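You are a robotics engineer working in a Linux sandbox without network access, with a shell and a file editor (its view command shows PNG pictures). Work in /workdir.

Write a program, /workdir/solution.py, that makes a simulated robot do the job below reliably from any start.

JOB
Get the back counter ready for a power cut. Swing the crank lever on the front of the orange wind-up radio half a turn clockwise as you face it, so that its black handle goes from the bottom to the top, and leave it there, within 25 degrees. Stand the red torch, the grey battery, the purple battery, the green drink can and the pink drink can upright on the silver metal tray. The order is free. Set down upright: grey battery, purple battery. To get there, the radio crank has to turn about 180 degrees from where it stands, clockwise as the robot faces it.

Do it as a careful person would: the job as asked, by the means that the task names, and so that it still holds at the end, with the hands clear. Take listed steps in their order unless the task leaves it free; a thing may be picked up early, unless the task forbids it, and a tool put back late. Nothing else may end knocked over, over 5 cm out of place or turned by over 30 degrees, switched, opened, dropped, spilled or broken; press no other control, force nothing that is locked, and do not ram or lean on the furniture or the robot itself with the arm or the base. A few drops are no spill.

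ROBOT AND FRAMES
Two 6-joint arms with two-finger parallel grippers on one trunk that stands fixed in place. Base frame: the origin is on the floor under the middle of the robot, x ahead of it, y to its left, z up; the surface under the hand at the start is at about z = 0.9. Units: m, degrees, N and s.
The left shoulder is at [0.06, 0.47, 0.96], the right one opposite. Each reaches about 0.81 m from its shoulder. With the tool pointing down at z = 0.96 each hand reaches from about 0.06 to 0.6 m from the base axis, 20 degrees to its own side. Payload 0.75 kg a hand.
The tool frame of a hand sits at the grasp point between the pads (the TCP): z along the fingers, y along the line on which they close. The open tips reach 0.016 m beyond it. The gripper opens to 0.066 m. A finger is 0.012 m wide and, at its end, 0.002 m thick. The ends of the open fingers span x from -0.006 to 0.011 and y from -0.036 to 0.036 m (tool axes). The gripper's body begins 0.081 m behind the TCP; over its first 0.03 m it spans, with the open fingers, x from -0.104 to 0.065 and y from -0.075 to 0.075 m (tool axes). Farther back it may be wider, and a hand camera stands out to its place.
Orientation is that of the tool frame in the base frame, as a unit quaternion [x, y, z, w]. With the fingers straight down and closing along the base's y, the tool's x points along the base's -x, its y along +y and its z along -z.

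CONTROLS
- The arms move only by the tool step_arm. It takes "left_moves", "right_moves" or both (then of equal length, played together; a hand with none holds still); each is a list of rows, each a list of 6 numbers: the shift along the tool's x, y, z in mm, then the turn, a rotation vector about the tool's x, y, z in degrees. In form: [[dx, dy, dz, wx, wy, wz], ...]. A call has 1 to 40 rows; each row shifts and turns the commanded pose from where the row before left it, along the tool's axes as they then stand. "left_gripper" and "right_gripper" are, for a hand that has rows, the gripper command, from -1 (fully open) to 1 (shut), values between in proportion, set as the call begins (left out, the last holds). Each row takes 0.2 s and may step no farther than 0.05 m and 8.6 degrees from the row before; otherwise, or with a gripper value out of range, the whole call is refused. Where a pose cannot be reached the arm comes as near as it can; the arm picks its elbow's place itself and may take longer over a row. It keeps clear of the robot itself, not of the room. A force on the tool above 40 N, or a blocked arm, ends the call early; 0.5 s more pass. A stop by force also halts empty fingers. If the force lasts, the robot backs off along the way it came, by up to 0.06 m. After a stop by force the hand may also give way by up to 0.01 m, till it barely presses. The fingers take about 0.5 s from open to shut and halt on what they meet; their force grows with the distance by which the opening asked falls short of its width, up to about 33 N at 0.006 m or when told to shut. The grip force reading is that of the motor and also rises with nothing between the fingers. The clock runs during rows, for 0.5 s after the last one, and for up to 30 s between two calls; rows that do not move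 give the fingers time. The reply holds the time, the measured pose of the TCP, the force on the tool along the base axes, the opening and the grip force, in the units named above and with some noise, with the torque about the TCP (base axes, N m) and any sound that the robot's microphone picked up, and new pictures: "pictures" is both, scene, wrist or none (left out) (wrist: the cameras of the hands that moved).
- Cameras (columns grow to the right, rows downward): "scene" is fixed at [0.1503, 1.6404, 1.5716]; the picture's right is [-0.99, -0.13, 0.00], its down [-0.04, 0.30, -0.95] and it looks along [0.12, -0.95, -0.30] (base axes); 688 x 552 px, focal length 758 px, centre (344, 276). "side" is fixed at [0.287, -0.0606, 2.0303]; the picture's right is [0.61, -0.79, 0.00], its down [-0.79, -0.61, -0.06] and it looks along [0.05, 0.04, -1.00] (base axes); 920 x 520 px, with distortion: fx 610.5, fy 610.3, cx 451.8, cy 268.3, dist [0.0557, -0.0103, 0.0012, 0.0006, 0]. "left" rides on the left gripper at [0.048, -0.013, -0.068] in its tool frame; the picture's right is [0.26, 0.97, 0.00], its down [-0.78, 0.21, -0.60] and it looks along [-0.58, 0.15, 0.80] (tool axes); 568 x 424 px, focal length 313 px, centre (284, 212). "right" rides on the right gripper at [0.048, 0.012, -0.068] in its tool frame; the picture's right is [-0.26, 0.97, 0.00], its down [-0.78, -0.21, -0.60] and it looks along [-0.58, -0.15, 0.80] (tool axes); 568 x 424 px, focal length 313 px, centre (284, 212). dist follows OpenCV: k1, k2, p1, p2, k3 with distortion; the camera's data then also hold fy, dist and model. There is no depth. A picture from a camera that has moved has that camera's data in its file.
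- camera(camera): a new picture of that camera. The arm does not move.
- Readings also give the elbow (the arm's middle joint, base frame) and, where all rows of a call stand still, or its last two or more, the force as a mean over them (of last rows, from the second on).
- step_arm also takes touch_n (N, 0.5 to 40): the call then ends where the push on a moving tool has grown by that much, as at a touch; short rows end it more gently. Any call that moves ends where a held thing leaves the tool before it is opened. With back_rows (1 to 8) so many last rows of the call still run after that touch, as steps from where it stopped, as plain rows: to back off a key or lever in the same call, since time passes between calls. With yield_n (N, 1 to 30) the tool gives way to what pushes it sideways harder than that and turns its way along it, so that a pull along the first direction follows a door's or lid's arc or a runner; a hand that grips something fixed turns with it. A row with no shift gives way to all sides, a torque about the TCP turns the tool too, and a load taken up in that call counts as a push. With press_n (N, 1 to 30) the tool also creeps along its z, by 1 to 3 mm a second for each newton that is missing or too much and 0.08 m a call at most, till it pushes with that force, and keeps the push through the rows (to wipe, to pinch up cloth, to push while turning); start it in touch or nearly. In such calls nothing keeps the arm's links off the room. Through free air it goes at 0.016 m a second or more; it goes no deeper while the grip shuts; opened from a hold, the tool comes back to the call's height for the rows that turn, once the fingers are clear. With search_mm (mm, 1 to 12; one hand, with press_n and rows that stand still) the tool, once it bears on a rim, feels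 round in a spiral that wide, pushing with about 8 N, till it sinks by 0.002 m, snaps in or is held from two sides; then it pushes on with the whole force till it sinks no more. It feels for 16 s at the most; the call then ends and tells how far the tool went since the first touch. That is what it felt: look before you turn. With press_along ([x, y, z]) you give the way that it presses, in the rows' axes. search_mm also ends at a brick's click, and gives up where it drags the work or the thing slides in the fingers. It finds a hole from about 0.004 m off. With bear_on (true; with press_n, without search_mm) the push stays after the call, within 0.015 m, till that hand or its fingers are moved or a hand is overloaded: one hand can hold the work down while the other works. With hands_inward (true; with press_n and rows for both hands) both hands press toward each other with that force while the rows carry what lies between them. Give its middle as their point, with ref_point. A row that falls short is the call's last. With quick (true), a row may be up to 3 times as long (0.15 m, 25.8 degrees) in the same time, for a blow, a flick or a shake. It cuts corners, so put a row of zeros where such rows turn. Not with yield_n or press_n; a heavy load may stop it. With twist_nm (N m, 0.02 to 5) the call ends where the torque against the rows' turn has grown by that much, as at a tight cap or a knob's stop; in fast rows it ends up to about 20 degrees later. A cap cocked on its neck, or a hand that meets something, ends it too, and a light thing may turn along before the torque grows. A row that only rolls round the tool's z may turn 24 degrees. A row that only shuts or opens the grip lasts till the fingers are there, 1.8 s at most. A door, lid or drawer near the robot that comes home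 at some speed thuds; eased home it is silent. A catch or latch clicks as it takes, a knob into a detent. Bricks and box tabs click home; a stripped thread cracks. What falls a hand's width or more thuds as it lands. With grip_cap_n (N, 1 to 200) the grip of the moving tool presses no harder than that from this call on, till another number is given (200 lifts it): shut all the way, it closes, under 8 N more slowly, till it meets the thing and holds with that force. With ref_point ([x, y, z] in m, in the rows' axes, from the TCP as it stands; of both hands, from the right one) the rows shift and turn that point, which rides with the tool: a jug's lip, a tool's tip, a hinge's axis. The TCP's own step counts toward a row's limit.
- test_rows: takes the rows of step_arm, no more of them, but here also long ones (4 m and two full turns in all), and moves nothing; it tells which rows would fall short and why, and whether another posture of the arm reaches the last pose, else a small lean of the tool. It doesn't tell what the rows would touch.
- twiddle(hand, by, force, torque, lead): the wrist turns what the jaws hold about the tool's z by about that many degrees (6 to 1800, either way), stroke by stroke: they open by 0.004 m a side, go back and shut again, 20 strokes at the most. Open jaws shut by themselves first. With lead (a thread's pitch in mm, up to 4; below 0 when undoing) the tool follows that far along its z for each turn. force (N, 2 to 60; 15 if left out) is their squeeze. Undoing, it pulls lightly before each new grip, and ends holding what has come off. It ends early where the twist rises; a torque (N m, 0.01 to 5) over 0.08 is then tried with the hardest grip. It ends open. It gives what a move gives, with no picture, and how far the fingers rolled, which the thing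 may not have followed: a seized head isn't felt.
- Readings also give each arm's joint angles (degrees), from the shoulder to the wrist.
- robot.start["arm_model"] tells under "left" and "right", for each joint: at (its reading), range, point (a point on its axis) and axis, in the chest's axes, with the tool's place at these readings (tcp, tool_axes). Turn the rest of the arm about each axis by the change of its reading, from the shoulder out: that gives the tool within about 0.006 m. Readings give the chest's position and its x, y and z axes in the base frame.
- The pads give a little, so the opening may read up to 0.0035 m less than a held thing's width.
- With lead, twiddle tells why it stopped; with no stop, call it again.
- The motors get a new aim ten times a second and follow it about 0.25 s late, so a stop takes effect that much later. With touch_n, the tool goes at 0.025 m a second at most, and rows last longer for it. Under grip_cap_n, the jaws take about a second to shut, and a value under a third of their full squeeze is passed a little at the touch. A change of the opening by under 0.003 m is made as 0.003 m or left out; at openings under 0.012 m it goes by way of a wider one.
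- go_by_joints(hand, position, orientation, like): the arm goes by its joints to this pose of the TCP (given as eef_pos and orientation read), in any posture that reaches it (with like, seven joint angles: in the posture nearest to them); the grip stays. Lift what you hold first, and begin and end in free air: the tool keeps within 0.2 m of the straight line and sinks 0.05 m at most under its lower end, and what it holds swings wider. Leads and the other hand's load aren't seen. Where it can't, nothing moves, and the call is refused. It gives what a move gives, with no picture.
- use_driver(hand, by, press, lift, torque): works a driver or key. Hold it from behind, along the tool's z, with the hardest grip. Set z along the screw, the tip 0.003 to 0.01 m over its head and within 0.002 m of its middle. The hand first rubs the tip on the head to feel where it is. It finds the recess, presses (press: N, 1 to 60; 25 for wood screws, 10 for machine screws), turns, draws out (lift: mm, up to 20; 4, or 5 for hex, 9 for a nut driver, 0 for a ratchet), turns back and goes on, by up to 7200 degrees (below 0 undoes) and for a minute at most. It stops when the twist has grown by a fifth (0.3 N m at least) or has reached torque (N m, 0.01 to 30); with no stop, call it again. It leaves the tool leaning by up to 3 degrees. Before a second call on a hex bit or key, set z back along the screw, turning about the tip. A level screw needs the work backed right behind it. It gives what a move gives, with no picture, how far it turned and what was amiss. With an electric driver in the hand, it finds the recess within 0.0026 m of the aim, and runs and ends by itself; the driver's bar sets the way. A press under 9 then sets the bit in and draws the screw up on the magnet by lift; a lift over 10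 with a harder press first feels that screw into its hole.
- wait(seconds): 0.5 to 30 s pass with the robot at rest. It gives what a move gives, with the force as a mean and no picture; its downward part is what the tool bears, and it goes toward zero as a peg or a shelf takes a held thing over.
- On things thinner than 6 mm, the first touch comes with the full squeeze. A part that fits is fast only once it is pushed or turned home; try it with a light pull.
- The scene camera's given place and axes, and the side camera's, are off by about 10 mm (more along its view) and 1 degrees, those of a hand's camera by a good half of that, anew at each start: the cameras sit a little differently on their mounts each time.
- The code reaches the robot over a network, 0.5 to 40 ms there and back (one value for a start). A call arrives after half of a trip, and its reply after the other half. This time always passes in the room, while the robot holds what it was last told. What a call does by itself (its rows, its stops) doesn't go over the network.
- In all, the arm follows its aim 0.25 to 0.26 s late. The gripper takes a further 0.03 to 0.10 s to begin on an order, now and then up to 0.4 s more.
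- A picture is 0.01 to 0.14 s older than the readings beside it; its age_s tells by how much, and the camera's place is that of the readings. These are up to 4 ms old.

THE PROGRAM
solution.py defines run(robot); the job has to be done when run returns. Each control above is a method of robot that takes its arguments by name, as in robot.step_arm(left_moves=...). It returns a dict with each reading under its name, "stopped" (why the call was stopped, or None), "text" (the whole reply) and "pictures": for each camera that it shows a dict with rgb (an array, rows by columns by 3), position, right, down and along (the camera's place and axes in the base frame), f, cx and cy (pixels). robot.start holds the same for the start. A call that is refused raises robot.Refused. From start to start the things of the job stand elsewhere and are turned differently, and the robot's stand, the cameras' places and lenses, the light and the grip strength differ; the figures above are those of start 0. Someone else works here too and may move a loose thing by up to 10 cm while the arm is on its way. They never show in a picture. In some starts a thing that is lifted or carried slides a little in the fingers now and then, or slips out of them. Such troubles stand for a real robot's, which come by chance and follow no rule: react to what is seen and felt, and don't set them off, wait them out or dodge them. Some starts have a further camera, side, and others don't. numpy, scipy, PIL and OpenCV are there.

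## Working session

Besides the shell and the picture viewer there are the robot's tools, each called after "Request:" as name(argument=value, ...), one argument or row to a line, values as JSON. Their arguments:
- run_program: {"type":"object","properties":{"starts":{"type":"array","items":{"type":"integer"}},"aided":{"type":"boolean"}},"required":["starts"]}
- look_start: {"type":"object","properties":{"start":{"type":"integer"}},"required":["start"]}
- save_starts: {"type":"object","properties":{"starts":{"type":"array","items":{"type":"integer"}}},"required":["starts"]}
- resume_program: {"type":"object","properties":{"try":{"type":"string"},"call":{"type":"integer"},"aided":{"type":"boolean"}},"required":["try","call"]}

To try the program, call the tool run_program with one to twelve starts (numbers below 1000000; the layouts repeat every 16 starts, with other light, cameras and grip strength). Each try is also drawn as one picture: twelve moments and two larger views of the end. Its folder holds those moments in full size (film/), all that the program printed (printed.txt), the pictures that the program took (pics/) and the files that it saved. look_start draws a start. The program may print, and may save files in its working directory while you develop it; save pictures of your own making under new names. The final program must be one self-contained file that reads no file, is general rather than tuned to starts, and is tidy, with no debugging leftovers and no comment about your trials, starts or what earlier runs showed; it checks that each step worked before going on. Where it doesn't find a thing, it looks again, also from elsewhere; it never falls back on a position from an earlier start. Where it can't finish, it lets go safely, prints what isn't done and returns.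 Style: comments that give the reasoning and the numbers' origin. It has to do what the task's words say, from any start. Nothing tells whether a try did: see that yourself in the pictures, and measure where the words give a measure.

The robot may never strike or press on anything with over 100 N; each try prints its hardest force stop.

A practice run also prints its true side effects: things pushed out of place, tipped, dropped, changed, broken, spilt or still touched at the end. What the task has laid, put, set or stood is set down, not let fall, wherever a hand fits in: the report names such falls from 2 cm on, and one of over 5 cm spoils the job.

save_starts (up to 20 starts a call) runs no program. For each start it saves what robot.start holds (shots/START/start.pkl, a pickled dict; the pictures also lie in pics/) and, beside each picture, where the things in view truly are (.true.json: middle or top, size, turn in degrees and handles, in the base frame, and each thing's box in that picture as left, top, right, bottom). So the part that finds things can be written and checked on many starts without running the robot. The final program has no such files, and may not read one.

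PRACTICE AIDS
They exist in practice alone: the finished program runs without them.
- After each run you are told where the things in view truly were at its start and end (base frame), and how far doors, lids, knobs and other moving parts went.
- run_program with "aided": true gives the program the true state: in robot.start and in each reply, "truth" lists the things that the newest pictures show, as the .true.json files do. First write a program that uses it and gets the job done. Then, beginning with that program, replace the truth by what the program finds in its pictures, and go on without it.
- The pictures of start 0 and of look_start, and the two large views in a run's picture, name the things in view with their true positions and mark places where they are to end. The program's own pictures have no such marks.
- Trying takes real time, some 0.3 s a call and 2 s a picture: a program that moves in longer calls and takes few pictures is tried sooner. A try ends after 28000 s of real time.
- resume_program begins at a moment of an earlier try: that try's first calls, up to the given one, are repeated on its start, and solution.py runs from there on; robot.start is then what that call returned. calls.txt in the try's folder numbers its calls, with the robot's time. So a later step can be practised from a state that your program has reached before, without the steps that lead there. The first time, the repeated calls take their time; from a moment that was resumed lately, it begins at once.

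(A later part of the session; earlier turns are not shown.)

```bash
cd /workdir && grep -n -B3 -A45 "picked" runs/024_start47/trace.txt | cut -c1-200 | sed -n 1,200p
```

```text
45-[21] hover check 0.79 seen 0.42 (0.7 0.5)
46-[22]    r move_thing/pick t76 (424 -374 1033.3) lag (-0.2 -0.8 5.1) r0.6 F 1,-2,8 w66.0 g0 off (-0.9 -1.0 -0.5)
47-[23]    r pick/fingers t78 (424 -373 1033.1) lag (-0.3 -0.2 4.9) r0.7 F -2,-2,4 w50.5 g19
48:[23] picked roll 1.8 floor (898.1) droop 0.31
49-[24]    r rise/shift t80 (424 -373 1066.8) lag (0.1 -0.5 -13.7) r2.0 F 3,0,-12 w50.5 g18 off (-0.7 -0.7 -2.0)
50-[25]    r bring/carry t88 (389 -84 1066.6) lag (-2.2 -3.3 -2.1) r0.8 F -8,-13,-5 w50.5 g18 off (-0.7 -1.6 -1.5)
51-[26]    l tray_has_moved/look t89 (182 317 1271.8) lag (-3.1 5.5 1.9) r0.9 F -2,5,-16 w66.0 g0
52-[26] box tray 0.66 [ 0.49  -0.068  2.961] (13.2 -5.8) 1.7
53-[26] box tray 0.67 [ 0.494 -0.069  2.966] (17.5 -6.6) 1.9
54-[26] carried at (33.5)
55-[27]    r set_down/shift t90 (389 -83 1053.0) lag (-0.9 -0.2 4.7) r0.4 F 1,2,6 w50.5 g19 off (-0.9 -0.2 0.4)
56-[28]    r set_down/shift t91 (389 -83 1049.8) lag (-0.5 -0.4 5.5) r0.4 F 1,2,7 w50.5 g19 off (-0.5 -0.4 1.2)
57-[29]    r set_down/shift t92 (389 -83 1045.3) lag (-0.7 0.1 5.0) r0.4 F 2,2,7 w50.5 g19 off (-0.8 0.0 0.7)
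58-[30]    r set_down/shift t93 (389 -83 1041.3) lag (-1.0 -0.4 5.0) r0.5 F 1,1,6 w50.5 g19 off (-1.1 -0.5 0.7)
59-[31]    r set_down/shift t94 (389 -83 1037.8) lag (-0.8 -0.2 5.5) r0.6 F 2,4,7 w50.5 g18 off (-0.9 -0.3 1.2)
60-[32]    r set_down/shift t95 (390 -82 1037.8) lag (0.0 0.9 9.5) r1.1 F 1,2,9 w50.5 g19 off (-0.1 0.8 5.2)
61-[33]    r set_down/shift t96 (390 -81 1037.8) lag (0.7 2.0 13.5) r1.7 F 6,5,13 w50.5 g18 off (0.5 1.8 9.2)
62-[33] contact (4.7)
63-[34]    r let_go/fingers t97 (390 -83 1029.9) lag (0.1 -0.4 5.6) r0.5 F 2,3,6 w66.0 g0
64-[35]    r rise/shift t99 (390 -83 1071.6) lag (1.8 0.5 -18.2) r2.5 F 0,0,-11 w66.0 g0 off (0.8 -0.6 -5.9)
65-[36]    r rise/shift t100 (391 -83 1077.7) lag (2.1 0.7 -19.4) r2.5 F -0,0,-10 w66.0 g0 off (1.0 -0.6 -7.0)
66-[37]    r move_thing/let_go t102 (347 -132 1090.1) lag (3.0 2.9 -7.8) r1.2 F 11,12,4 w66.0 g0 off (0.7 0.1 -1.7)
67-[38]    r let_go/look t103 (347 -132 1090.1) lag (3.0 2.9 -7.8) r1.2 F 11,12,3 w66.0 g0
68-[38] see red torch 1.09 seen 0.62 rng 0.20 at (390.5 -83.3) err (4.6 -2.1) tilt 0 axis [-0.5 -0.3] bias [-1.  -1.3 -0.8]
69-[38] see green can 0.90 seen 0.65 rng 0.46 at (485.2 192.6) err (19.6 5.5) tilt 0 axis [ 1.3 -0.7] bias [-1.  -1.3 -0.8]
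70-[38] see pink can 0.72 seen 0.37 rng 0.55 at (455.9 314.2) err (14.0 2.5) tilt 0 axis [0.2 0.3] bias [-1.  -1.3 -0.8]
71-[38] PLAN 0.94 ['grey br', 'purpler', 'green l', 'pink cl'] [  0.528  -0.395   0.94  -20.923  45.      0.   ] [ 0.611 -0.095  0.94  34.26  45.     0.   ]
72-[39]    r preview/travel t111 (409 -413 1118.3) lag (-2.6 0.7 -0.7) r0.7 F -12,-0,-10 w66.0 g0 off (-0.4 1.0 -1.7)
73-[40]    r preview/look t111 (409 -413 1118.3) lag (-2.6 0.7 -0.7) r0.7 F -12,0,-10 w66.0 g0
74-[40] see grey battery 1.10 seen 1.00 rng 0.30 at (523.8 -393.1) err (2.7 -2.0) tilt 0 axis [-0.3  1. ] bias [-0.9 -1.2 -0.8]
75-[40] see purple battery 1.27 seen 1.00 rng 0.38 at (634.2 -385.2) err (6.8 -3.5) tilt 0 axis [-0.5  1. ] bias [-0.9 -1.2 -0.8]
76-[40] PLAN 0.95 ['grey br', 'purpler', 'green l', 'pink cl'] [  0.524  -0.393   0.94  -20.581  45.      0.   ] [ 0.611 -0.095  0.94  34.26  45.     0.   ]
77-[41]    r move_thing/fingers t114 (409 -414 1118.3) lag (-2.5 0.3 -0.7) r0.6 F -11,-0,-8 w54.0 g0
78-[42]    r hover/travel t118 (481 -377 990.4) lag (0.8 0.5 6.0) r0.9 F 2,0,7 w54.0 g0 off (-0.4 -0.1 0.9)
79-[43]    r hover/look t119 (481 -377 990.4) lag (0.8 0.5 6.0) r0.9 F 2,1,8 w54.0 g0
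80-[43] see grey battery 1.25 seen 0.89 rng 0.15 at (521.3 -392.3) err (3.4 -3.1) tilt 0 axis [-1.1  0.8] bias [-0.8 -1.2 -0.9]
81-[43] see purple battery 1.27 seen 0.70 rng 0.25 at (633.9 -383.7) err (9.8 -5.0) tilt 0 axis [-0.  -0.1] bias [-0.8 -1.2 -0.9]
82-[44]    r move_thing/hover t121 (520 -392 983.1) lag (-3.4 0.3 -1.0) r0.5 F -15,-4,-2 w54.0 g0 off (-1.8 0.9 -2.5)
83-[45]    r hover/look t122 (520 -392 983.1) lag (-3.4 0.3 -1.0) r0.5 F -14,-4,-1 w54.0 g0
84-[45] hover check 1.09 seen 0.67 (-0.0 0.3)
85-[46]    r move_thing/pick t125 (521 -392 942.3) lag (1.8 1.9 6.7) r0.8 F 2,2,8 w54.0 g0 off (0.0 1.2 1.2)
86-[47]    r pick/fingers t128 (522 -391 941.1) lag (2.2 2.2 5.5) r0.8 F 6,5,7 w32.0 g18
87:[47] picked roll 0.4 floor (901.1) droop 0.35
88-[48]    r rise/shift t129 (521 -391 970.1) lag (-2.3 1.4 -19.5) r2.6 F 1,-1,-11 w32.0 g18 off (-0.8 1.9 -6.0)
89-[49]    r rise/shift t130 (521 -392 976.7) lag (-1.5 0.4 -19.0) r2.3 F 0,-1,-12 w32.0 g18 off (-0.1 0.9 -5.4)
90-[50]    r bring/carry t139 (612 -96 974.4) lag (-0.6 -1.8 -3.0) r1.0 F -23,-15,-6 w32.0 g18 off (1.0 -0.7 -1.7)
91-[51]    l tray_has_moved/look t140 (182 317 1271.9) lag (-3.1 5.5 2.0) r0.9 F -2,6,-15 w66.0 g0
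92-[51] box tray 0.53 [ 0.49  -0.067  2.952] (13.5 -5.0) 1.1
93-[51] box tray 0.56 [ 0.494 -0.064  2.996] (16.7 -2.0) 3.6
94-[52]    r move_thing/set_down t144 (606 -99 962.0) lag (-5.0 -4.1 -0.5) r12.9 F -9,-7,-2 w32.0 g18 off (-4.3 -3.6 -0.1)
95-[53]    r set_down/fingers t147 (605 -99 949.8) lag (-6.2 -4.3 -12.7) r11.7 F 8,6,1 w66.0 g0
96-[53] TIPPED grey battery [ 0.595 -0.106  0.9  ] [0.307 0.187 0.933]
97-[53] SETBACK tipped on purpose
98-[54]    r withdraw/fingers t148 (605 -99 949.8) lag (-6.2 -4.3 -12.7) r11.7 F 8,6,1 w66.0 g0
99-[56]    r rise/shift t152 (592 -107 991.0) lag (-0.6 0.2 -3.7) r0.5 F 2,2,6 w66.0 g0
100-[56] SETBACK out of reach
101-[57]    r withdraw/fingers t153 (592 -107 989.3) lag (-0.5 0.2 -5.4) r0.7 F 3,2,6 w66.0 g0
102-[59]    r attempt/withdraw t155 (591 -109 975.9) lag (-0.5 -0.9 -9.4) r1.0 F -12,-9,-2 w66.0 g0
103-[59] SETBACK out of reach
104-[60]    r withdraw/fingers t156 (591 -109 975.9) lag (-0.5 -0.9 -9.4) r1.0 F -9,-6,-1 w66.0 g0
105-[62]    r attempt/withdraw t157 (590 -109 961.5) lag (-0.9 -0.5 -14.4) r1.5 F -15,-10,-4 w66.0 g0
106-[62] SETBACK out of reach
107-[64]    r look_for/travel t159 (587 -111 956.5) lag (-0.8 -0.3 -9.6) r1.2 F -14,-9,-2 w66.0 g0
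108-[64] SETBACK out of reach
109-[65]    r withdraw/fingers t160 (587 -111 956.3) lag (-0.8 -0.3 -9.8) r1.2 F -13,-9,-1 w66.0 g0
110-[67]    r rise/shift t162 (584 -113 937.0) lag (-1.2 -0.2 -6.3) r0.7 F 5,3,6 w66.0 g0
111-[67] SETBACK out of reach
112-[68]    r withdraw/fingers t164 (584 -113 936.4) lag (-1.3 -0.3 -6.9) r0.7 F 5,4,6 w66.0 g0
113-[70]    r attempt/withdraw t165 (583 -115 929.6) lag (-0.2 -0.5 -4.7) r0.6 F -2,-0,4 w66.0 g0
114-[70] SETBACK out of reach
115-[71]    r withdraw/fingers t166 (583 -115 929.6) lag (-0.3 -0.5 -4.7) r0.6 F -2,-2,4 w66.0 g0
116-[73]    r attempt/withdraw t168 (581 -116 921.0) lag (-0.3 -0.1 -2.9) r0.4 F 5,4,11 w65.8 g0
117-[73] SETBACK out of reach
118-[75]    r look_for/travel t178 (489 -177 1120.8) lag (-0.7 0.4 -7.1) r1.2 F -19,-13,-14 w66.0 g0 off (0.8 1.4 -9.2)
119-[76]    r look_for/look t179 (489 -177 1120.8) lag (-0.7 0.4 -7.1) r1.1 F -9,-6,-5 w66.0 g0
120-[76] see grey battery 1.03 seen 1.00 rng 0.28 at (556.8 -137.8) err (4.8 -0.8) tilt 0 axis [-0.9  0.9] bias [-0.7 -1.2 -0.9]
121-[76] PLAN 1.08 ['green l', 'purpler', 'pink cl'] [ 0.485  0.193  0.995 11.878 62.     0.   ] [  0.525  -0.044   0.995 -62.817  62.      0.   ]
122-[77]    r park/travel t186 (206 -333 1267.8) lag (-0.9 -0.4 -3.0) r0.4 F -5,-5,-18 w66.0 g0 off (-0.2 0.3 -2.2)
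123-[78]    l preview/travel t191 (383 259 1119.8) lag (-4.0 2.6 1.7) r0.8 F -10,7,-8 w66.0 g0 off (-2.0 1.2 -0.2)
124-[79]    l preview/look t192 (383 259 1119.8) lag (-4.0 2.6 1.7) r0.8 F -12,7,-8 w66.0 g0
125-[79] see green can 1.22 seen 1.00 rng 0.27 at (481.5 188.2) err (5.0 -4.8) tilt 0 axis [-0.   0.9] bias [0.6 1.7 1.7]
126-[79] see pink can 1.14 seen 0.81 rng 0.23 at (448.3 309.5) err (-1.7 -3.3) tilt 0 axis [0.3 0.8] bias [0.6 1.7 1.7]
127-[79] PLAN 1.06 ['green l', 'purpler', 'pink cl'] [ 0.482  0.188  0.995 11.232 62.     0.   ] [  0.525  -0.044   0.995 -62.817  62.      0.   ]
128-[80]    l move_thing/fingers t195 (383 259 1119.8) lag (-4.0 2.6 1.7) r0.8 F -11,6,-8 w66.0 g0
129-[81]    l hover/travel t200 (383 170 1066.2) lag (-1.0 3.1 3.4) r0.5 F -5,14,-2 w66.0 g0 off (-0.1 1.2 1.2)
130-[82]    l hover/look t201 (383 170 1066.2) lag (-1.0 3.1 3.4) r0.5 F -4,13,-2 w66.0 g0
131-[82] see green can 0.71 seen 0.51 rng 0.20 at (481.8 190.1) err (8.0 1.2) tilt 0 axis [2.8 1.7] bias [0.6 1.7 1.7]
132-[82] see pink can 0.80 seen 0.49 rng 0.24 at (446.3 310.5) err (-2.8 0.5) tilt 0 axis [-0.5 -0.5] bias [0.6 1.7 1.7]
--
142-[88] hover check 0.49 seen 0.27 (3.6 -0.5)
143-[89]    l move_thing/pick t223 (469 185 995.4) lag (-0.6 -0.8 7.6) r1.1 F 0,-3,6 w66.0 g0 off (-1.2 0.1 1.3)
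144-[90]    l pick/fingers t226 (469 185 994.4) lag (-0.1 -1.0 6.6) r1.1 F -1,3,5 w57.0 g20
145:[90] picked roll -2.8 floor (899.4) droop 0.27
146-[91]    l rise/shift t228 (470 184 1023.7) lag (-0.8 -1.9 -22.3) r2.5 F 2,-1,-14 w57.0 g19 off (-0.3 -1.6 -5.4)
147-[92]    l rise/shift t228 (470 184 1029.4) lag (-0.4 -1.7 -22.4) r2.4 F 1,-1,-13 w57.0 g20 off (0.0 -1.3 -5.4)
148-[94]    l bring/carry t240 (525 -44 1031.7) lag (-2.5 0.4 -4.9) r0.9 F -20,15,-5 w57.0 g20 off (-0.7 -0.7 2.3)
149-[95]    r tray_has_moved/look t240 (206 -333 1268.0) lag (-0.9 -0.3 -2.8) r0.4 F -4,-6,-18 w66.0 g0
150-[95] box tray 0.08 [ 0.472 -0.075  2.963] (25.4 7.0) 6.7
151-[95] box tray 0.48 [ 0.451 -0.093  2.833] (3.9 -11.0) -0.7
152-[97]    l bring/carry t253 (471 185 1024.8) lag (1.5 -2.5 -17.6) r1.9 F 10,-14,-6 w57.0 g20 off (0.7 -0.5 -4.6)
153-[98]    l move_thing/set_down t258 (469 183 1017.4) lag (-2.8 -0.7 -1.1) r0.7 F -14,13,-8 w57.0 g19 off (-0.5 -2.1 2.0)
154-[99]    l set_down/fingers t259 (470 183 1017.8) lag (-2.2 -0.5 -0.7) r0.6 F -4,2,-0 w66.0 g0
155-[99] TIPPED green can [0.419 0.173 0.9  ] [0.527 0.107 0.843]
156-[99] SETBACK tipped on purpose
157-[100]    l withdraw/fingers t260 (470 183 1017.8) lag (-2.1 -0.5 -0.7) r0.6 F -3,2,0 w66.0 g0
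158-[101]    l rise/shift t263 (469 184 1087.0) lag (-2.3 0.2 1.7) r0.8 F -12,10,-9 w66.0 g0 off (-0.9 -1.1 -0.6)
159-[102]    l look_for/travel t267 (326 250 1130.6) lag (3.0 -1.5 -3.8) r0.5 F 9,-8,5 w66.0 g0 off (-0.1 1.0 0.6)
160-[103]    l look_for/look t268 (326 250 1130.6) lag (3.0 -1.5 -3.8) r0.5 F 9,-9,5 w66.0 g0
161-[103] see grey battery 0.66 seen 1.00 rng 0.56 at (556.3 -137.1) err (1.2 4.1) tilt 0 axis [-1.8  1.2] bias [0.7 1.7 1.9]
162-[103] see green can 0.88 seen 1.00 rng 0.36 at (518.5 170.6) err (1.5 -3.4) tilt 90 LIES 14 -2 bias [0.7 1.7 1.9]
163-[103] see pink can 1.18 seen 0.96 rng 0.27 at (444.8 308.4) err (0.1 -3.0) tilt 0 axis [-0.   0.5] bias [0.7 1.7 1.9]
164-[103] PLAN 2.54 ['green l', 'purpler', 'pink cl'] [  0.531   0.174   0.929  55.743 -41.3    49.225] [  0.525  -0.044   0.98  -62.817  62.      0.   ]
165-[104]    l preview/travel t273 (418 238 1119.2) lag (-2.4 2.6 1.3) r0.8 F -12,7,-10 w66.0 g0 off (-0.4 1.3 -0.8)
166-[105]    l preview/look t273 (418 238 1119.2) lag (-2.4 2.6 1.3) r0.8 F -13,7,-10 w66.0 g0
167-[105] see green can 0.97 seen 1.00 rng 0.30 at (518.8 170.0) err (1.9 -4.3) tilt 90 LIES 14 -2 bias [0.7 1.7 1.9]
168-[105] see pink can 0.78 seen 0.36 rng 0.22 at (443.5 308.2) err (-4.7 -3.0) tilt 0 axis [-1.8  0.9] bias [0.7 1.7 1.9]
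169-[105] PLAN 2.57 ['green l', 'purpler', 'pink cl'] [  0.531   0.173   0.929  55.754 -41.426  49.054] [  0.525  -0.044   0.98  -62.817  62.      0.   ]
170-[106]    l move_thing/fingers t277 (418 238 1119.2) lag (-2.4 2.6 1.3) r0.8 F -12,6,-10 w66.0 g0
171-[108]    l hover/travel t288 (523 200 1020.2) lag (-0.8 -1.3 2.1) r0.9 F -30,9,-7 w66.0 g0 off (0.2 -1.6 -1.3)
172-[109]    l hover/look t289 (523 200 1020.2) lag (-0.8 -1.3 2.1) r0.9 F -29,8,-7 w66.0 g0
173-[109] see green can 1.04 seen 1.00 rng 0.17 at (522.1 173.6) err (6.4 0.9) tilt 90 LIES 14 -1 bias [0.7 1.7 1.9]
174-[110]    l move_thing/hover t292 (537 178 985.6) lag (0.1 0.1 4.1) r0.9 F 3,0,4 w66.0 g0 off (0.7 -0.1 0.8)
175-[111]    l hover/look t293 (537 178 985.6) lag (0.1 0.1 4.1) r0.9 F 2,0,5 w66.0 g0
176-[111] hover check 1.08 seen 0.89 (6.5 3.2)
177-[112]    l move_thing/pick t296 (534 173 932.7) lag (-1.2 -4.8 -5.3) r1.6 F 15,-5,2 w66.0 g0 off (-1.5 -4.7 3.2)
178-[113]    l settle/shift t296 (535 174 932.5) lag (-2.3 -8.2 -1.9) r1.6 F 25,-11,7 w65.5 g0 off (-2.7 -8.1 5.6)
179-[114]    l settle/shift t297 (534 174 932.2) lag (-3.7 -11.4 2.0) r1.8 F 28,-13,10 w65.0 g0 off (-4.1 -11.3 7.6)
180-[115]    l settle/shift t298 (537 180 932.4) lag (-2.1 -8.8 13.0) r1.6 F -11,1,6 w65.5 g0 off (-3.1 -8.5 10.0)
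181-[116]    l pick/fingers t301 (537 180 930.3) lag (-1.8 -8.5 10.9) r1.9 F -8,2,7 w57.0 g19
182:[116] picked roll 46.8 floor (901.6) droop 0.30
183-[117]    l rise/shift t302 (542 188 958.2) lag (1.5 0.5 -2.2) r0.1 F -30,9,-7 w57.0 g19 off (2.0 -0.5 0.8)
184-[118]    l rise/shift t303 (542 188 964.7) lag (1.8 0.4 -2.8) r0.1 F -29,8,-6 w57.0 g20 off (2.2 -0.6 0.2)
185-[119] STOPPED in row 20 (left hand): the force on the tool passed its limit at 40 N (the readings are from after the
186-[120]    l bring/carry t309 (513 178 954.7) lag (0.3 0.8 -7.1) r0.7 F 0,0,2 w57.0 g20
187-[120] SETBACK stopped in row 20 (left hand): the force on the tool passed its limit at 40 N (the readings are from after the stop); the commanded pose is now the measured one
188-[121]    l rise/shift t310 (512 177 945.5) lag (-1.0 0.4 -23.8) r2.6 F 2,-2,-4 w57.0 g20 off (-0.5 -0.6 -21.1)
189-[122]    l rise/shift t311 (515 180 978.5) lag (1.6 3.0 -11.8) r1.4 F -29,12,-10 w57.0 g20 off (1.9 2.1 -9.3)
190-[123] STOPPED in row 8 (left hand): the force on the tool passed its limit at 40 N (the readings are from after the 
191-[124]    l bring/carry t314 (508 179 953.5) lag (-0.1 0.6 -6.7) r0.8 F 3,-1,3 w57.0 g20
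192-[124] SETBACK stopped in row 8 (left hand): the force on the tool passed its limit at 40 N (the readings are from after the stop); the commanded pose is now the measured one
193-[125]    l rise/shift t315 (507 178 934.8) lag (-1.7 -0.4 -34.6) r3.8 F 32,-15,-2 w57.0 g20 off (-1.1 -1.4 -32.0)
194-[126]    l rise/shift t317 (510 181 989.8) lag (1.1 2.4 -11.5) r1.2 F -27,12,-10 w57.0 g20 off (1.3 1.6 -9.1)
195-[127] STOPPED in row 5 (left hand): the force on the tool passed its limit at 40 N (the readings are from after the 
196-[128]    l bring/carry t319 (510 182 960.2) lag (0.0 0.2 -9.0) r1.1 F -20,10,-5 w57.0 g20
197-[128] SETBACK stopped in row 5 (left hand): the force on the tool passed its limit at 40 N (the readings are from after the stop); the commanded pose is now the measured one
198-[129]    l rise/shift t320 (510 182 934.5) lag (-0.5 1.4 -35.0) r3.9 F 35,-14,-2 w57.0 g19 off (0.2 0.3 -32.3)
199-[130]    l rise/shift t322 (511 184 988.7) lag (1.2 3.1 -13.0) r1.5 F -28,12,-11 w57.0 g20 off (1.6 2.2 -10.5)
200-[131]    l bring/carry t326 (536 178 956.2) lag (-0.7 1.2 -12.3) r1.3 F -12,4,-2 w57.0 g19 off (-0.3 0.1 -9.2)
201-[131] carried at (25.9)
202-[132]    l set_down/shift t327 (534 177 946.7) lag (-0.7 -0.0 -26.2) r2.7 F 24,-8,-1 w57.0 g20 off (-1.6 -0.7 -10.9)
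203-[133]    l set_down/shift t328 (534 177 940.0) lag (-1.4 -0.0 -28.9) r3.0 F 29,-10,-2 w57.0 g20 off (-2.2 -0.7 -13.6)
204-[134]    l set_down/shift t329 (534 177 937.2) lag (-1.6 -0.4 -27.7) r2.8 F 34,-12,1 w57.0 g20 off (-2.3 -1.1 -12.4)
205-[135]    l set_down/shift t330 (533 176 934.4) lag (-2.0 -1.4 -26.5) r2.7 F 33,-12,2 w57.0 g20 off (-2.6 -2.2 -11.2)
206-[136]    l set_down/shift t331 (533 175 934.5) lag (-2.8 -1.9 -22.4) r2.5 F 32,-11,4 w57.0 g20 off (-3.3 -2.7 -7.1)
207-[136] contact (4.3)
208-[137]    l let_go/fingers t332 (533 176 931.9) lag (-2.8 -1.6 -25.0) r2.7 F 33,-12,3 w65.8 g0
209-[139]    l rise/shift t335 (536 181 975.5) lag (0.3 0.0 -5.1) r0.7 F -4,2,4 w66.0 g0
210-[139] SETBACK out of reach
211-[140]    l withdraw/fingers t336 (536 181 973.2) lag (0.2 0.3 -7.4) r1.1 F 3,-2,4 w66.0 g0
212-[142]    l rise/shift t338 (535 182 964.3) lag (-0.6 -0.2 -8.0) r1.1 F -11,3,0 w66.0 g0
213-[142] SETBACK out of reach
214-[143]    l withdraw/fingers t340 (535 182 964.3) lag (-0.6 -0.2 -8.0) r1.1 F -14,3,-1 w66.0 g0
215-[145]    l attempt/withdraw t342 (540 193 978.0) lag (0.5 1.6 -4.8) r0.9 F 1,1,4 w66.0 g0
216-[145] SETBACK out of reach
217-[146]    l withdraw/fingers t343 (540 193 977.6) lag (0.4 1.6 -5.2) r0.9 F 0,1,4 w66.0 g0
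218-[148]    l attempt/withdraw t345 (544 199 964.2) lag (1.8 1.6 5.6) r1.2 F -8,2,9 w66.0 g0
219-[148] SETBACK out of reach
220-[152]    l look_for/travel t377 (419 237 1123.4) lag (-2.1 0.4 -4.9) r1.0 F -14,8,-12 w66.0 g0 off (-0.2 -0.7 -6.6)
221-[153]    l look_for/look t378 (419 237 1123.4) lag (-2.1 0.4 -4.9) r1.0 F -13,8,-9 w66.0 g0
222-[153] see green can 0.96 seen 1.00 rng 0.30 at (517.1 173.8) err (1.1 -5.2) tilt 90 LIES 20 -3 bias [0.7 1.7 1.9]
223-[153] PLAN 1.84 ['purpler', 'green l', 'pink cl'] [ 0.634 -0.384  0.94  23.551 45.     0.   ] [ 0.475 -0.134  0.94  68.995 45.     0.   ]
224-[154]    l park/travel t384 (185 313 1267.2) lag (-0.1 0.8 -3.3) r0.4 F -3,5,-17 w66.0 g0 off (0.8 -0.3 -2.8)
225-[155]    r preview/travel t390 (514 -400 1115.9) lag (-2.5 1.0 -5.8) r0.7 F -18,-2,-12 w66.0 g0 off (-1.7 1.2 -4.1)
226-[156]    r preview/look t390 (514 -400 1115.9) lag (-2.5 1.0 -5.8) r0.7 F -18,-2,-13 w66.0 g0
227-[156] see purple battery 1.35 seen 1.00 rng 0.31 at (631.7 -382.9) err (4.6 -3.7) tilt 0 axis [-0.4  0.1] bias [-0.7 -1.2 -0.9]
--
235-[161] hover check 1.28 seen 0.67 (-0.0 0.2)
236-[162]    r move_thing/pick t403 (626 -376 936.6) lag (-0.0 -0.2 -1.0) r0.3 F 4,-0,7 w54.0 g0 off (-1.5 -0.4 -1.9)
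237-[163]    r pick/fingers t406 (626 -375 935.9) lag (-0.0 1.0 -1.7) r0.4 F -1,-0,4 w32.0 g18
238:[163] picked roll 2.5 floor (895.9) droop 0.93
239-[164]    r rise/shift t407 (626 -376 961.3) lag (-2.8 0.3 -35.1) r3.6 F -0,2,-12 w32.0 g18 off (-1.5 0.3 -12.2)
240-[165]    r rise/shift t408 (626 -375 970.8) lag (-3.0 0.7 -35.3) r3.6 F -1,0,-12 w32.0 g19 off (-2.0 0.6 -12.3)
241-[167]    r bring/carry t418 (473 -136 968.6) lag (-3.6 -3.0 -8.3) r1.0 F -10,-7,0 w32.0 g18 off (-1.8 -2.0 -2.3)
242-[167] carried at (32.7)
243-[168]    r set_down/shift t420 (473 -136 955.1) lag (-0.7 -0.9 -2.8) r0.3 F 3,1,5 w32.0 g19 off (-1.4 -1.3 -1.1)
244-[169]    r set_down/shift t421 (473 -136 951.6) lag (-1.0 -0.9 -2.3) r0.3 F 4,0,7 w32.0 g18 off (-1.7 -1.3 -0.6)
245-[170]    r set_down/shift t422 (473 -135 947.0) lag (-1.1 -0.8 -2.9) r0.6 F 3,1,6 w32.0 g18 off (-1.8 -1.2 -1.2)
246-[171]    r set_down/shift t423 (474 -135 943.5) lag (-0.2 -0.5 -2.4) r0.4 F 4,2,5 w32.0 g18 off (-0.9 -0.9 -0.7)
247-[172]    r set_down/shift t424 (474 -135 943.3) lag (0.2 -0.3 1.4) r0.3 F -0,-2,5 w32.0 g18 off (-0.5 -0.7 3.1)
248-[173]    r set_down/shift t424 (474 -135 943.2) lag (0.5 -0.1 5.3) r0.4 F 2,0,11 w32.0 g19 off (-0.2 -0.5 7.0)
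249-[173] contact (7.3)
250-[174]    r let_go/fingers t427 (475 -134 944.0) lag (0.7 0.9 6.1) r0.9 F 0,2,1 w54.0 g0
251-[175]    r rise/shift t429 (472 -136 970.0) lag (-2.9 -2.1 -28.0) r2.7 F -1,-2,-10 w54.0 g0 off (-2.4 -1.9 -9.9)
252-[176]    r rise/shift t430 (473 -136 987.6) lag (-1.5 -1.4 -28.1) r2.8 F -0,-0,-10 w54.0 g0 off (-1.6 -1.5 -10.0)
253-[177]    r move_thing/let_go t432 (457 -177 994.7) lag (0.8 1.3 -18.5) r1.8 F 16,9,-0 w54.0 g0 off (-1.7 0.1 -6.0)
254-[178]    r let_go/look t432 (457 -177 994.7) lag (0.8 1.3 -18.5) r1.8 F 16,10,-1 w54.0 g0
255-[178] see grey battery 0.76 seen 0.70 rng 0.19 at (553.5 -137.5) err (0.0 -0.7) tilt 0 axis [0.8 1. ] bias [-0.7 -1.2 -0.8]
256-[178] see purple battery 1.25 seen 0.93 rng 0.16 at (475.6 -133.6) err (2.3 3.1) tilt 0 axis [-0.2  0. ] bias [-0.7 -1.2 -0.8]
257-[178] see green can 0.80 seen 0.50 rng 0.47 at (520.4 185.3) err (8.7 21.3) tilt 90 LIES 13 -3 bias [-0.7 -1.2 -0.8]
258-[178] PLAN 2.69 ['pink cl', 'green l'] [  0.444   0.308   0.995 -52.874  62.      0.   ] [  0.525  -0.044   0.995 -62.817  62.      0.   ]
```

```bash
cd /workdir && export OMP_NUM_THREADS=1 OPENBLAS_NUM_THREADS=1; (cd dev && python slides.py); grep -n -A28 "picked" runs/024_start47/trace.txt | cut -c1-200 | sed -n '/^2[6-9][0-9]/p;/^3[0-9][0-9]/p' | head -60
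```

```text
010_start4 c-0 e-2
011_start4 r-0 e-1
019_start32 e-1 c0 r0 e0 c0
019_start33 c-1 r-0 e-1 e-1 c0
019_start34 e-0 r-0 c0 e-1 c0
019_start35 r-0 c-0 e-1 e0 c-0
019_start36 r0 e-3 c-3 e-3 c-0
019_start37 e-1 c-15 [152: 0s:0 2s:-15 3s:-15 4s:-15 8s:-5 10s:-6] r-1 e-3 c-0
019_start38 c-3 e-0 e-1 r-1 c-2
021_start37 r-7 c-15 [122: 0s:0 2s:0 3s:0 11s:-6 14s:-15 15s:-15] e-5 e0 c0
021_start39 r0 e-1 c-6 e-7 [180: 0s:0 2s:-1 10s:-7 10s:-7 12s:-7 13s:-7] c-1
022_start32 e-0 c0 e-2 c0
022_start4 r-0 e-4 e-3 c-1 c0
022_start42 e-5 r0 e-1 c0 c-0
022_start43 r-0 e-4 c0 e-1 c-2 c-3
023_start45 r-1 e-1 c-4 e-0 c-6
023_start46 c-2 c-23 [46: 0s:0 2s:-0 9s:-1 14s:-23] r-1
024_start47 r-1 e0 c-11 [90: 0s:0 2s:-1 3s:-1 11s:-11 14s:-10 15s:-10] e-4 c-31 [189: 0s:0 2s:-30 11s:-31 12s:-30 14s:-23 15s:-23]
024_start48 c0 e-4 r0 e-0 c-3
025_start49 r0 r0 r0 r0 r-0 e0 e0 e0 e0 e0 e0 e0 e0 e0 e-0 c0 c0 c0 c0 c0 c0 c0 c0 c0 c0
025_start50 r0 r0 r0 r0 r-1 c0 c0 c0 c0 c0 e0 e0 e0 e0 e-1 e0 e0 e0 e0 e-0 c0 c0 c0 c0 c-1
260-[180]    l preview/travel t445 (332 355 1116.4) lag (-2.3 0.3 -5.2) r0.6 F -9,4,-9 w66.0 g0 off (-1.4 -0.0 -3.6)
261-[181]    l preview/look t446 (332 355 1116.4) lag (-2.3 0.3 -5.2) r0.6 F -9,3,-10 w66.0 g0
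262-[181] see green can 0.82 seen 0.58 rng 0.39 at (522.2 181.7) err (9.3 -3.2) tilt 90 LIES 13 -6 bias [0.6 1.8 1.9]
263-[181] see pink can 1.16 seen 1.00 rng 0.27 at (446.0 307.9) err (2.0 -3.4) tilt 0 axis [-0.7  0.1] bias [0.6 1.8 1.9]
264-[181] PLAN 0.72 ['pink cl', 'green l'] [  0.446   0.308   0.995 -37.775  45.      0.   ] [  0.471   0.001   0.995 -63.75   45.      0.   ]
265-[182]    l move_thing/fingers t449 (332 355 1116.4) lag (-2.3 0.3 -5.2) r0.6 F -9,3,-10 w66.0 g0
266-[183]    l hover/travel t452 (406 338 1063.2) lag (-1.1 0.6 -0.1) r0.2 F 0,-1,7 w66.0 g0 off (-2.4 0.8 -1.8)
275:[189] picked roll -1.2 floor (905.3) droop 0.97
276-[190]    l rise/shift t467 (452 311 1033.1) lag (-0.0 1.4 -25.7) r3.3 F 3,-2,-13 w56.8 g19 off (-0.2 1.6 -4.8)
277-[192]    l bring/carry t477 (475 5 1046.3) lag (2.5 4.6 -2.5) r0.8 F -13,14,-3 w56.8 g20 off (3.6 3.5 11.0)
278-[192] carried at (46.0)
279-[193]    l set_down/shift t478 (466 -8 1035.5) lag (-5.2 -8.8 19.6) r3.0 F 10,-15,20 w57.3 g21 off (-5.1 -8.9 28.2)
280-[194]    l set_down/shift t479 (466 -8 1034.3) lag (-5.6 -9.3 22.4) r3.3 F 11,-16,20 w57.5 g22 off (-5.4 -9.4 31.0)
281-[195]    l set_down/shift t480 (466 -9 1033.1) lag (-5.4 -9.9 25.2) r3.6 F 12,-17,20 w57.5 g21 off (-5.2 -10.0 33.8)
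282-[196]    l set_down/shift t481 (465 -9 1031.5) lag (-5.9 -10.3 27.6) r3.9 F 8,-16,20 w57.5 g22 off (-5.6 -10.5 36.2)
283-[197]    l set_down/shift t482 (465 -10 1030.0) lag (-6.0 -11.0 30.1) r4.2 F 8,-16,23 w57.5 g22 off (-5.7 -11.2 38.7)
284-[198]    l set_down/shift t483 (465 -10 1028.9) lag (-6.2 -11.3 33.1) r4.3 F 7,-14,22 w57.5 g22 off (-5.9 -11.5 41.6)
285-[199]    l set_down/shift t485 (464 -11 1025.4) lag (-7.1 -12.5 33.6) r4.8 F 8,-16,22 w58.0 g20 off (-6.7 -12.7 42.1)
286-[200]    l set_down/shift t486 (464 -11 1023.0) lag (-7.7 -12.6 35.2) r4.8 F 4,-11,22 w58.0 g21 off (-7.3 -12.8 43.7)
287-[201]    l set_down/shift t486 (464 -12 1022.2) lag (-8.0 -13.2 38.4) r5.0 F 0,-10,21 w58.0 g21 off (-7.5 -13.5 46.9)
288-[202]    l set_down/shift t487 (463 -13 1021.4) lag (-8.3 -13.8 41.6) r5.4 F 2,-11,25 w58.3 g22 off (-7.8 -14.1 50.1)
289-[203]    l set_down/shift t489 (462 -13 1017.7) lag (-9.2 -14.5 41.9) r5.6 F 4,-14,25 w59.0 g21 off (-8.7 -14.8 50.4)
290-[204]    l set_down/shift t490 (463 -14 1016.6) lag (-8.9 -14.7 44.8) r5.9 F 1,-10,26 w58.7 g20 off (-8.3 -15.0 53.3)
291-[205]    l set_down/shift t491 (463 -13 1014.4) lag (-8.8 -14.0 46.6) r6.1 F 2,-9,26 w58.7 g20 off (-8.2 -14.4 55.1)
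292-[206]    l set_down/shift t492 (464 -13 1012.4) lag (-8.0 -14.3 48.7) r6.3 F 1,-11,27 w58.7 g20 off (-7.4 -14.7 57.1)
293-[207]    l set_down/shift t493 (465 -12 1004.9) lag (-6.3 -13.3 45.2) r6.4 F -0,-6,21 w58.7 g20 off (-5.6 -13.7 53.6)
294-[208]    l set_down/shift t494 (470 -8 987.1) lag (-1.4 -8.5 31.4) r4.8 F 6,-12,20 w56.0 g19 off (-0.7 -8.9 39.8)
295-[209]    l set_down/shift t494 (471 -7 985.8) lag (-1.2 -8.4 34.1) r5.0 F 7,-10,21 w56.0 g18 off (-0.4 -8.8 42.5)
296-[210]    l set_down/shift t495 (471 -8 983.0) lag (-1.0 -9.1 35.3) r5.1 F 6,-10,21 w56.3 g19 off (-0.2 -9.6 43.7)
297-[211]    l set_down/shift t497 (467 -2 939.8) lag (-4.5 -3.2 -3.9) r0.6 F 1,-6,6 w52.2 g18 off (-3.7 -3.7 4.5)
298-[211] contact (-60.5)
299-[212]    l let_go/fingers t498 (470 -0 939.6) lag (-2.1 -1.2 -4.1) r0.5 F 0,-3,5 w66.0 g0
300-[213]    l rise/shift t501 (470 2 985.8) lag (-0.6 0.5 -36.3) r3.3 F 3,-4,-8 w66.0 g0 off (-1.0 0.9 -14.7)
301-[214]    l rise/shift t502 (470 2 1004.5) lag (-0.2 0.3 -36.6) r3.4 F 1,-1,-9 w66.0 g0 off (-1.1 1.1 -15.0)
302-[215]    l move_thing/let_go t504 (445 39 1006.2) lag (-0.3 -0.9 -27.0) r2.7 F 14,-16,0 w66.0 g0 off (-2.6 1.2 -11.6)
303-[216]    l let_go/look t505 (445 39 1006.2) lag (-0.3 -0.9 -27.0) r2.7 F 15,-15,1 w66.0 g0
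336:[233] picked roll 160.4 floor (902.2) droop 1.39
337-[234]    r rise/shift t557 (476 -17 958.5) lag (-1.8 -1.3 -34.0) r2.9 F -12,-10,-11 w56.8 g19 off (-1.2 0.0 -10.6)
338-[235]    r rise/shift t558 (477 -17 969.6) lag (-1.2 -1.7 -23.3) r2.3 F -21,-18,-12 w56.8 g19 off (-0.5 -0.3 -7.1)
339-[236] STOPPED in row 4 (right hand): the force on the tool passed its limit at 40 N (the readings are from after the
340-[237]    r bring/carry t560 (480 -24 960.2) lag (-0.5 -0.5 -8.8) r1.0 F 4,3,2 w56.8 g19
341-[237] SETBACK stopped in row 4 (right hand): the force on the tool passed its limit at 40 N (the readings are from after the stop); the commanded pose is now the measured one
342-[238]    r rise/shift t561 (480 -24 950.0) lag (-0.8 -1.8 -32.4) r3.3 F 24,20,1 w56.8 g19 off (0.1 -0.2 -16.3)
343-[239]    r rise/shift t563 (479 -24 965.9) lag (-1.0 -0.9 -32.8) r3.3 F -13,-11,-12 w56.8 g19 off (-0.5 0.4 -16.7)
344-[240] STOPPED in row 3 (right hand): the force on the tool passed its limit at 40 N (the readings are from after the
345-[241]    r bring/carry t565 (483 -28 959.8) lag (0.3 -0.9 -8.9) r0.8 F 3,3,2 w56.8 g19
346-[241] SETBACK stopped in row 3 (right hand): the force on the tool passed its limit at 40 N (the readings are from after the stop); the commanded pose is now the measured one
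347-[242]    r rise/shift t566 (484 -28 945.9) lag (0.1 -1.7 -36.3) r3.5 F 27,22,1 w56.8 g19 off (1.0 -0.1 -20.3)
348-[243]    r rise/shift t567 (482 -28 962.1) lag (-1.1 -1.4 -40.4) r3.9 F -6,-5,-13 w56.8 g19 off (-0.7 -0.2 -24.4)
349-[244]    r rise/shift t568 (483 -27 968.4) lag (-0.8 -0.9 -38.2) r3.7 F -9,-7,-12 w56.8 g20 off (-0.5 0.2 -22.2)
350-[245] STOPPED in row 3 (right hand): the force on the tool passed its limit at 40 N (the readings are from after the
351-[246]    r bring/carry t570 (480 -32 953.7) lag (-1.4 -2.1 -12.7) r1.5 F -21,-16,-7 w56.8 g18
352-[246] SETBACK stopped in row 3 (right hand): the force on the tool passed its limit at 40 N (the readings are from after the stop); the commanded pose is now the measured one
353-[247]    r rise/shift t571 (480 -32 936.8) lag (-1.0 -1.3 -45.5) r4.9 F 10,8,-10 w56.8 g19 off (0.0 0.3 -29.6)
354-[248]    r rise/shift t573 (480 -31 968.1) lag (-0.3 0.0 -43.8) r4.6 F -3,-2,-13 w56.8 g19 off (-0.1 1.1 -27.9)
355-[249] STOPPED in row 3 (right hand): the force on the tool passed its limit at 40 N (the readings are from after the
356-[250]    r bring/carry t575 (478 -34 961.2) lag (-0.1 -1.2 -8.7) r1.0 F -2,-1,1 w56.8 g19
357-[250] SETBACK stopped in row 3 (right hand): the force on the tool passed its limit at 40 N (the readings are from after the stop); the commanded pose is now the measured one
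358-[250] carried at (29.8)
359-[251]    r set_down/shift t576 (477 -34 930.9) lag (-1.1 -0.9 -30.3) r3.4 F 27,21,2 w56.5 g19 off (-1.3 -0.2 -18.5)
```

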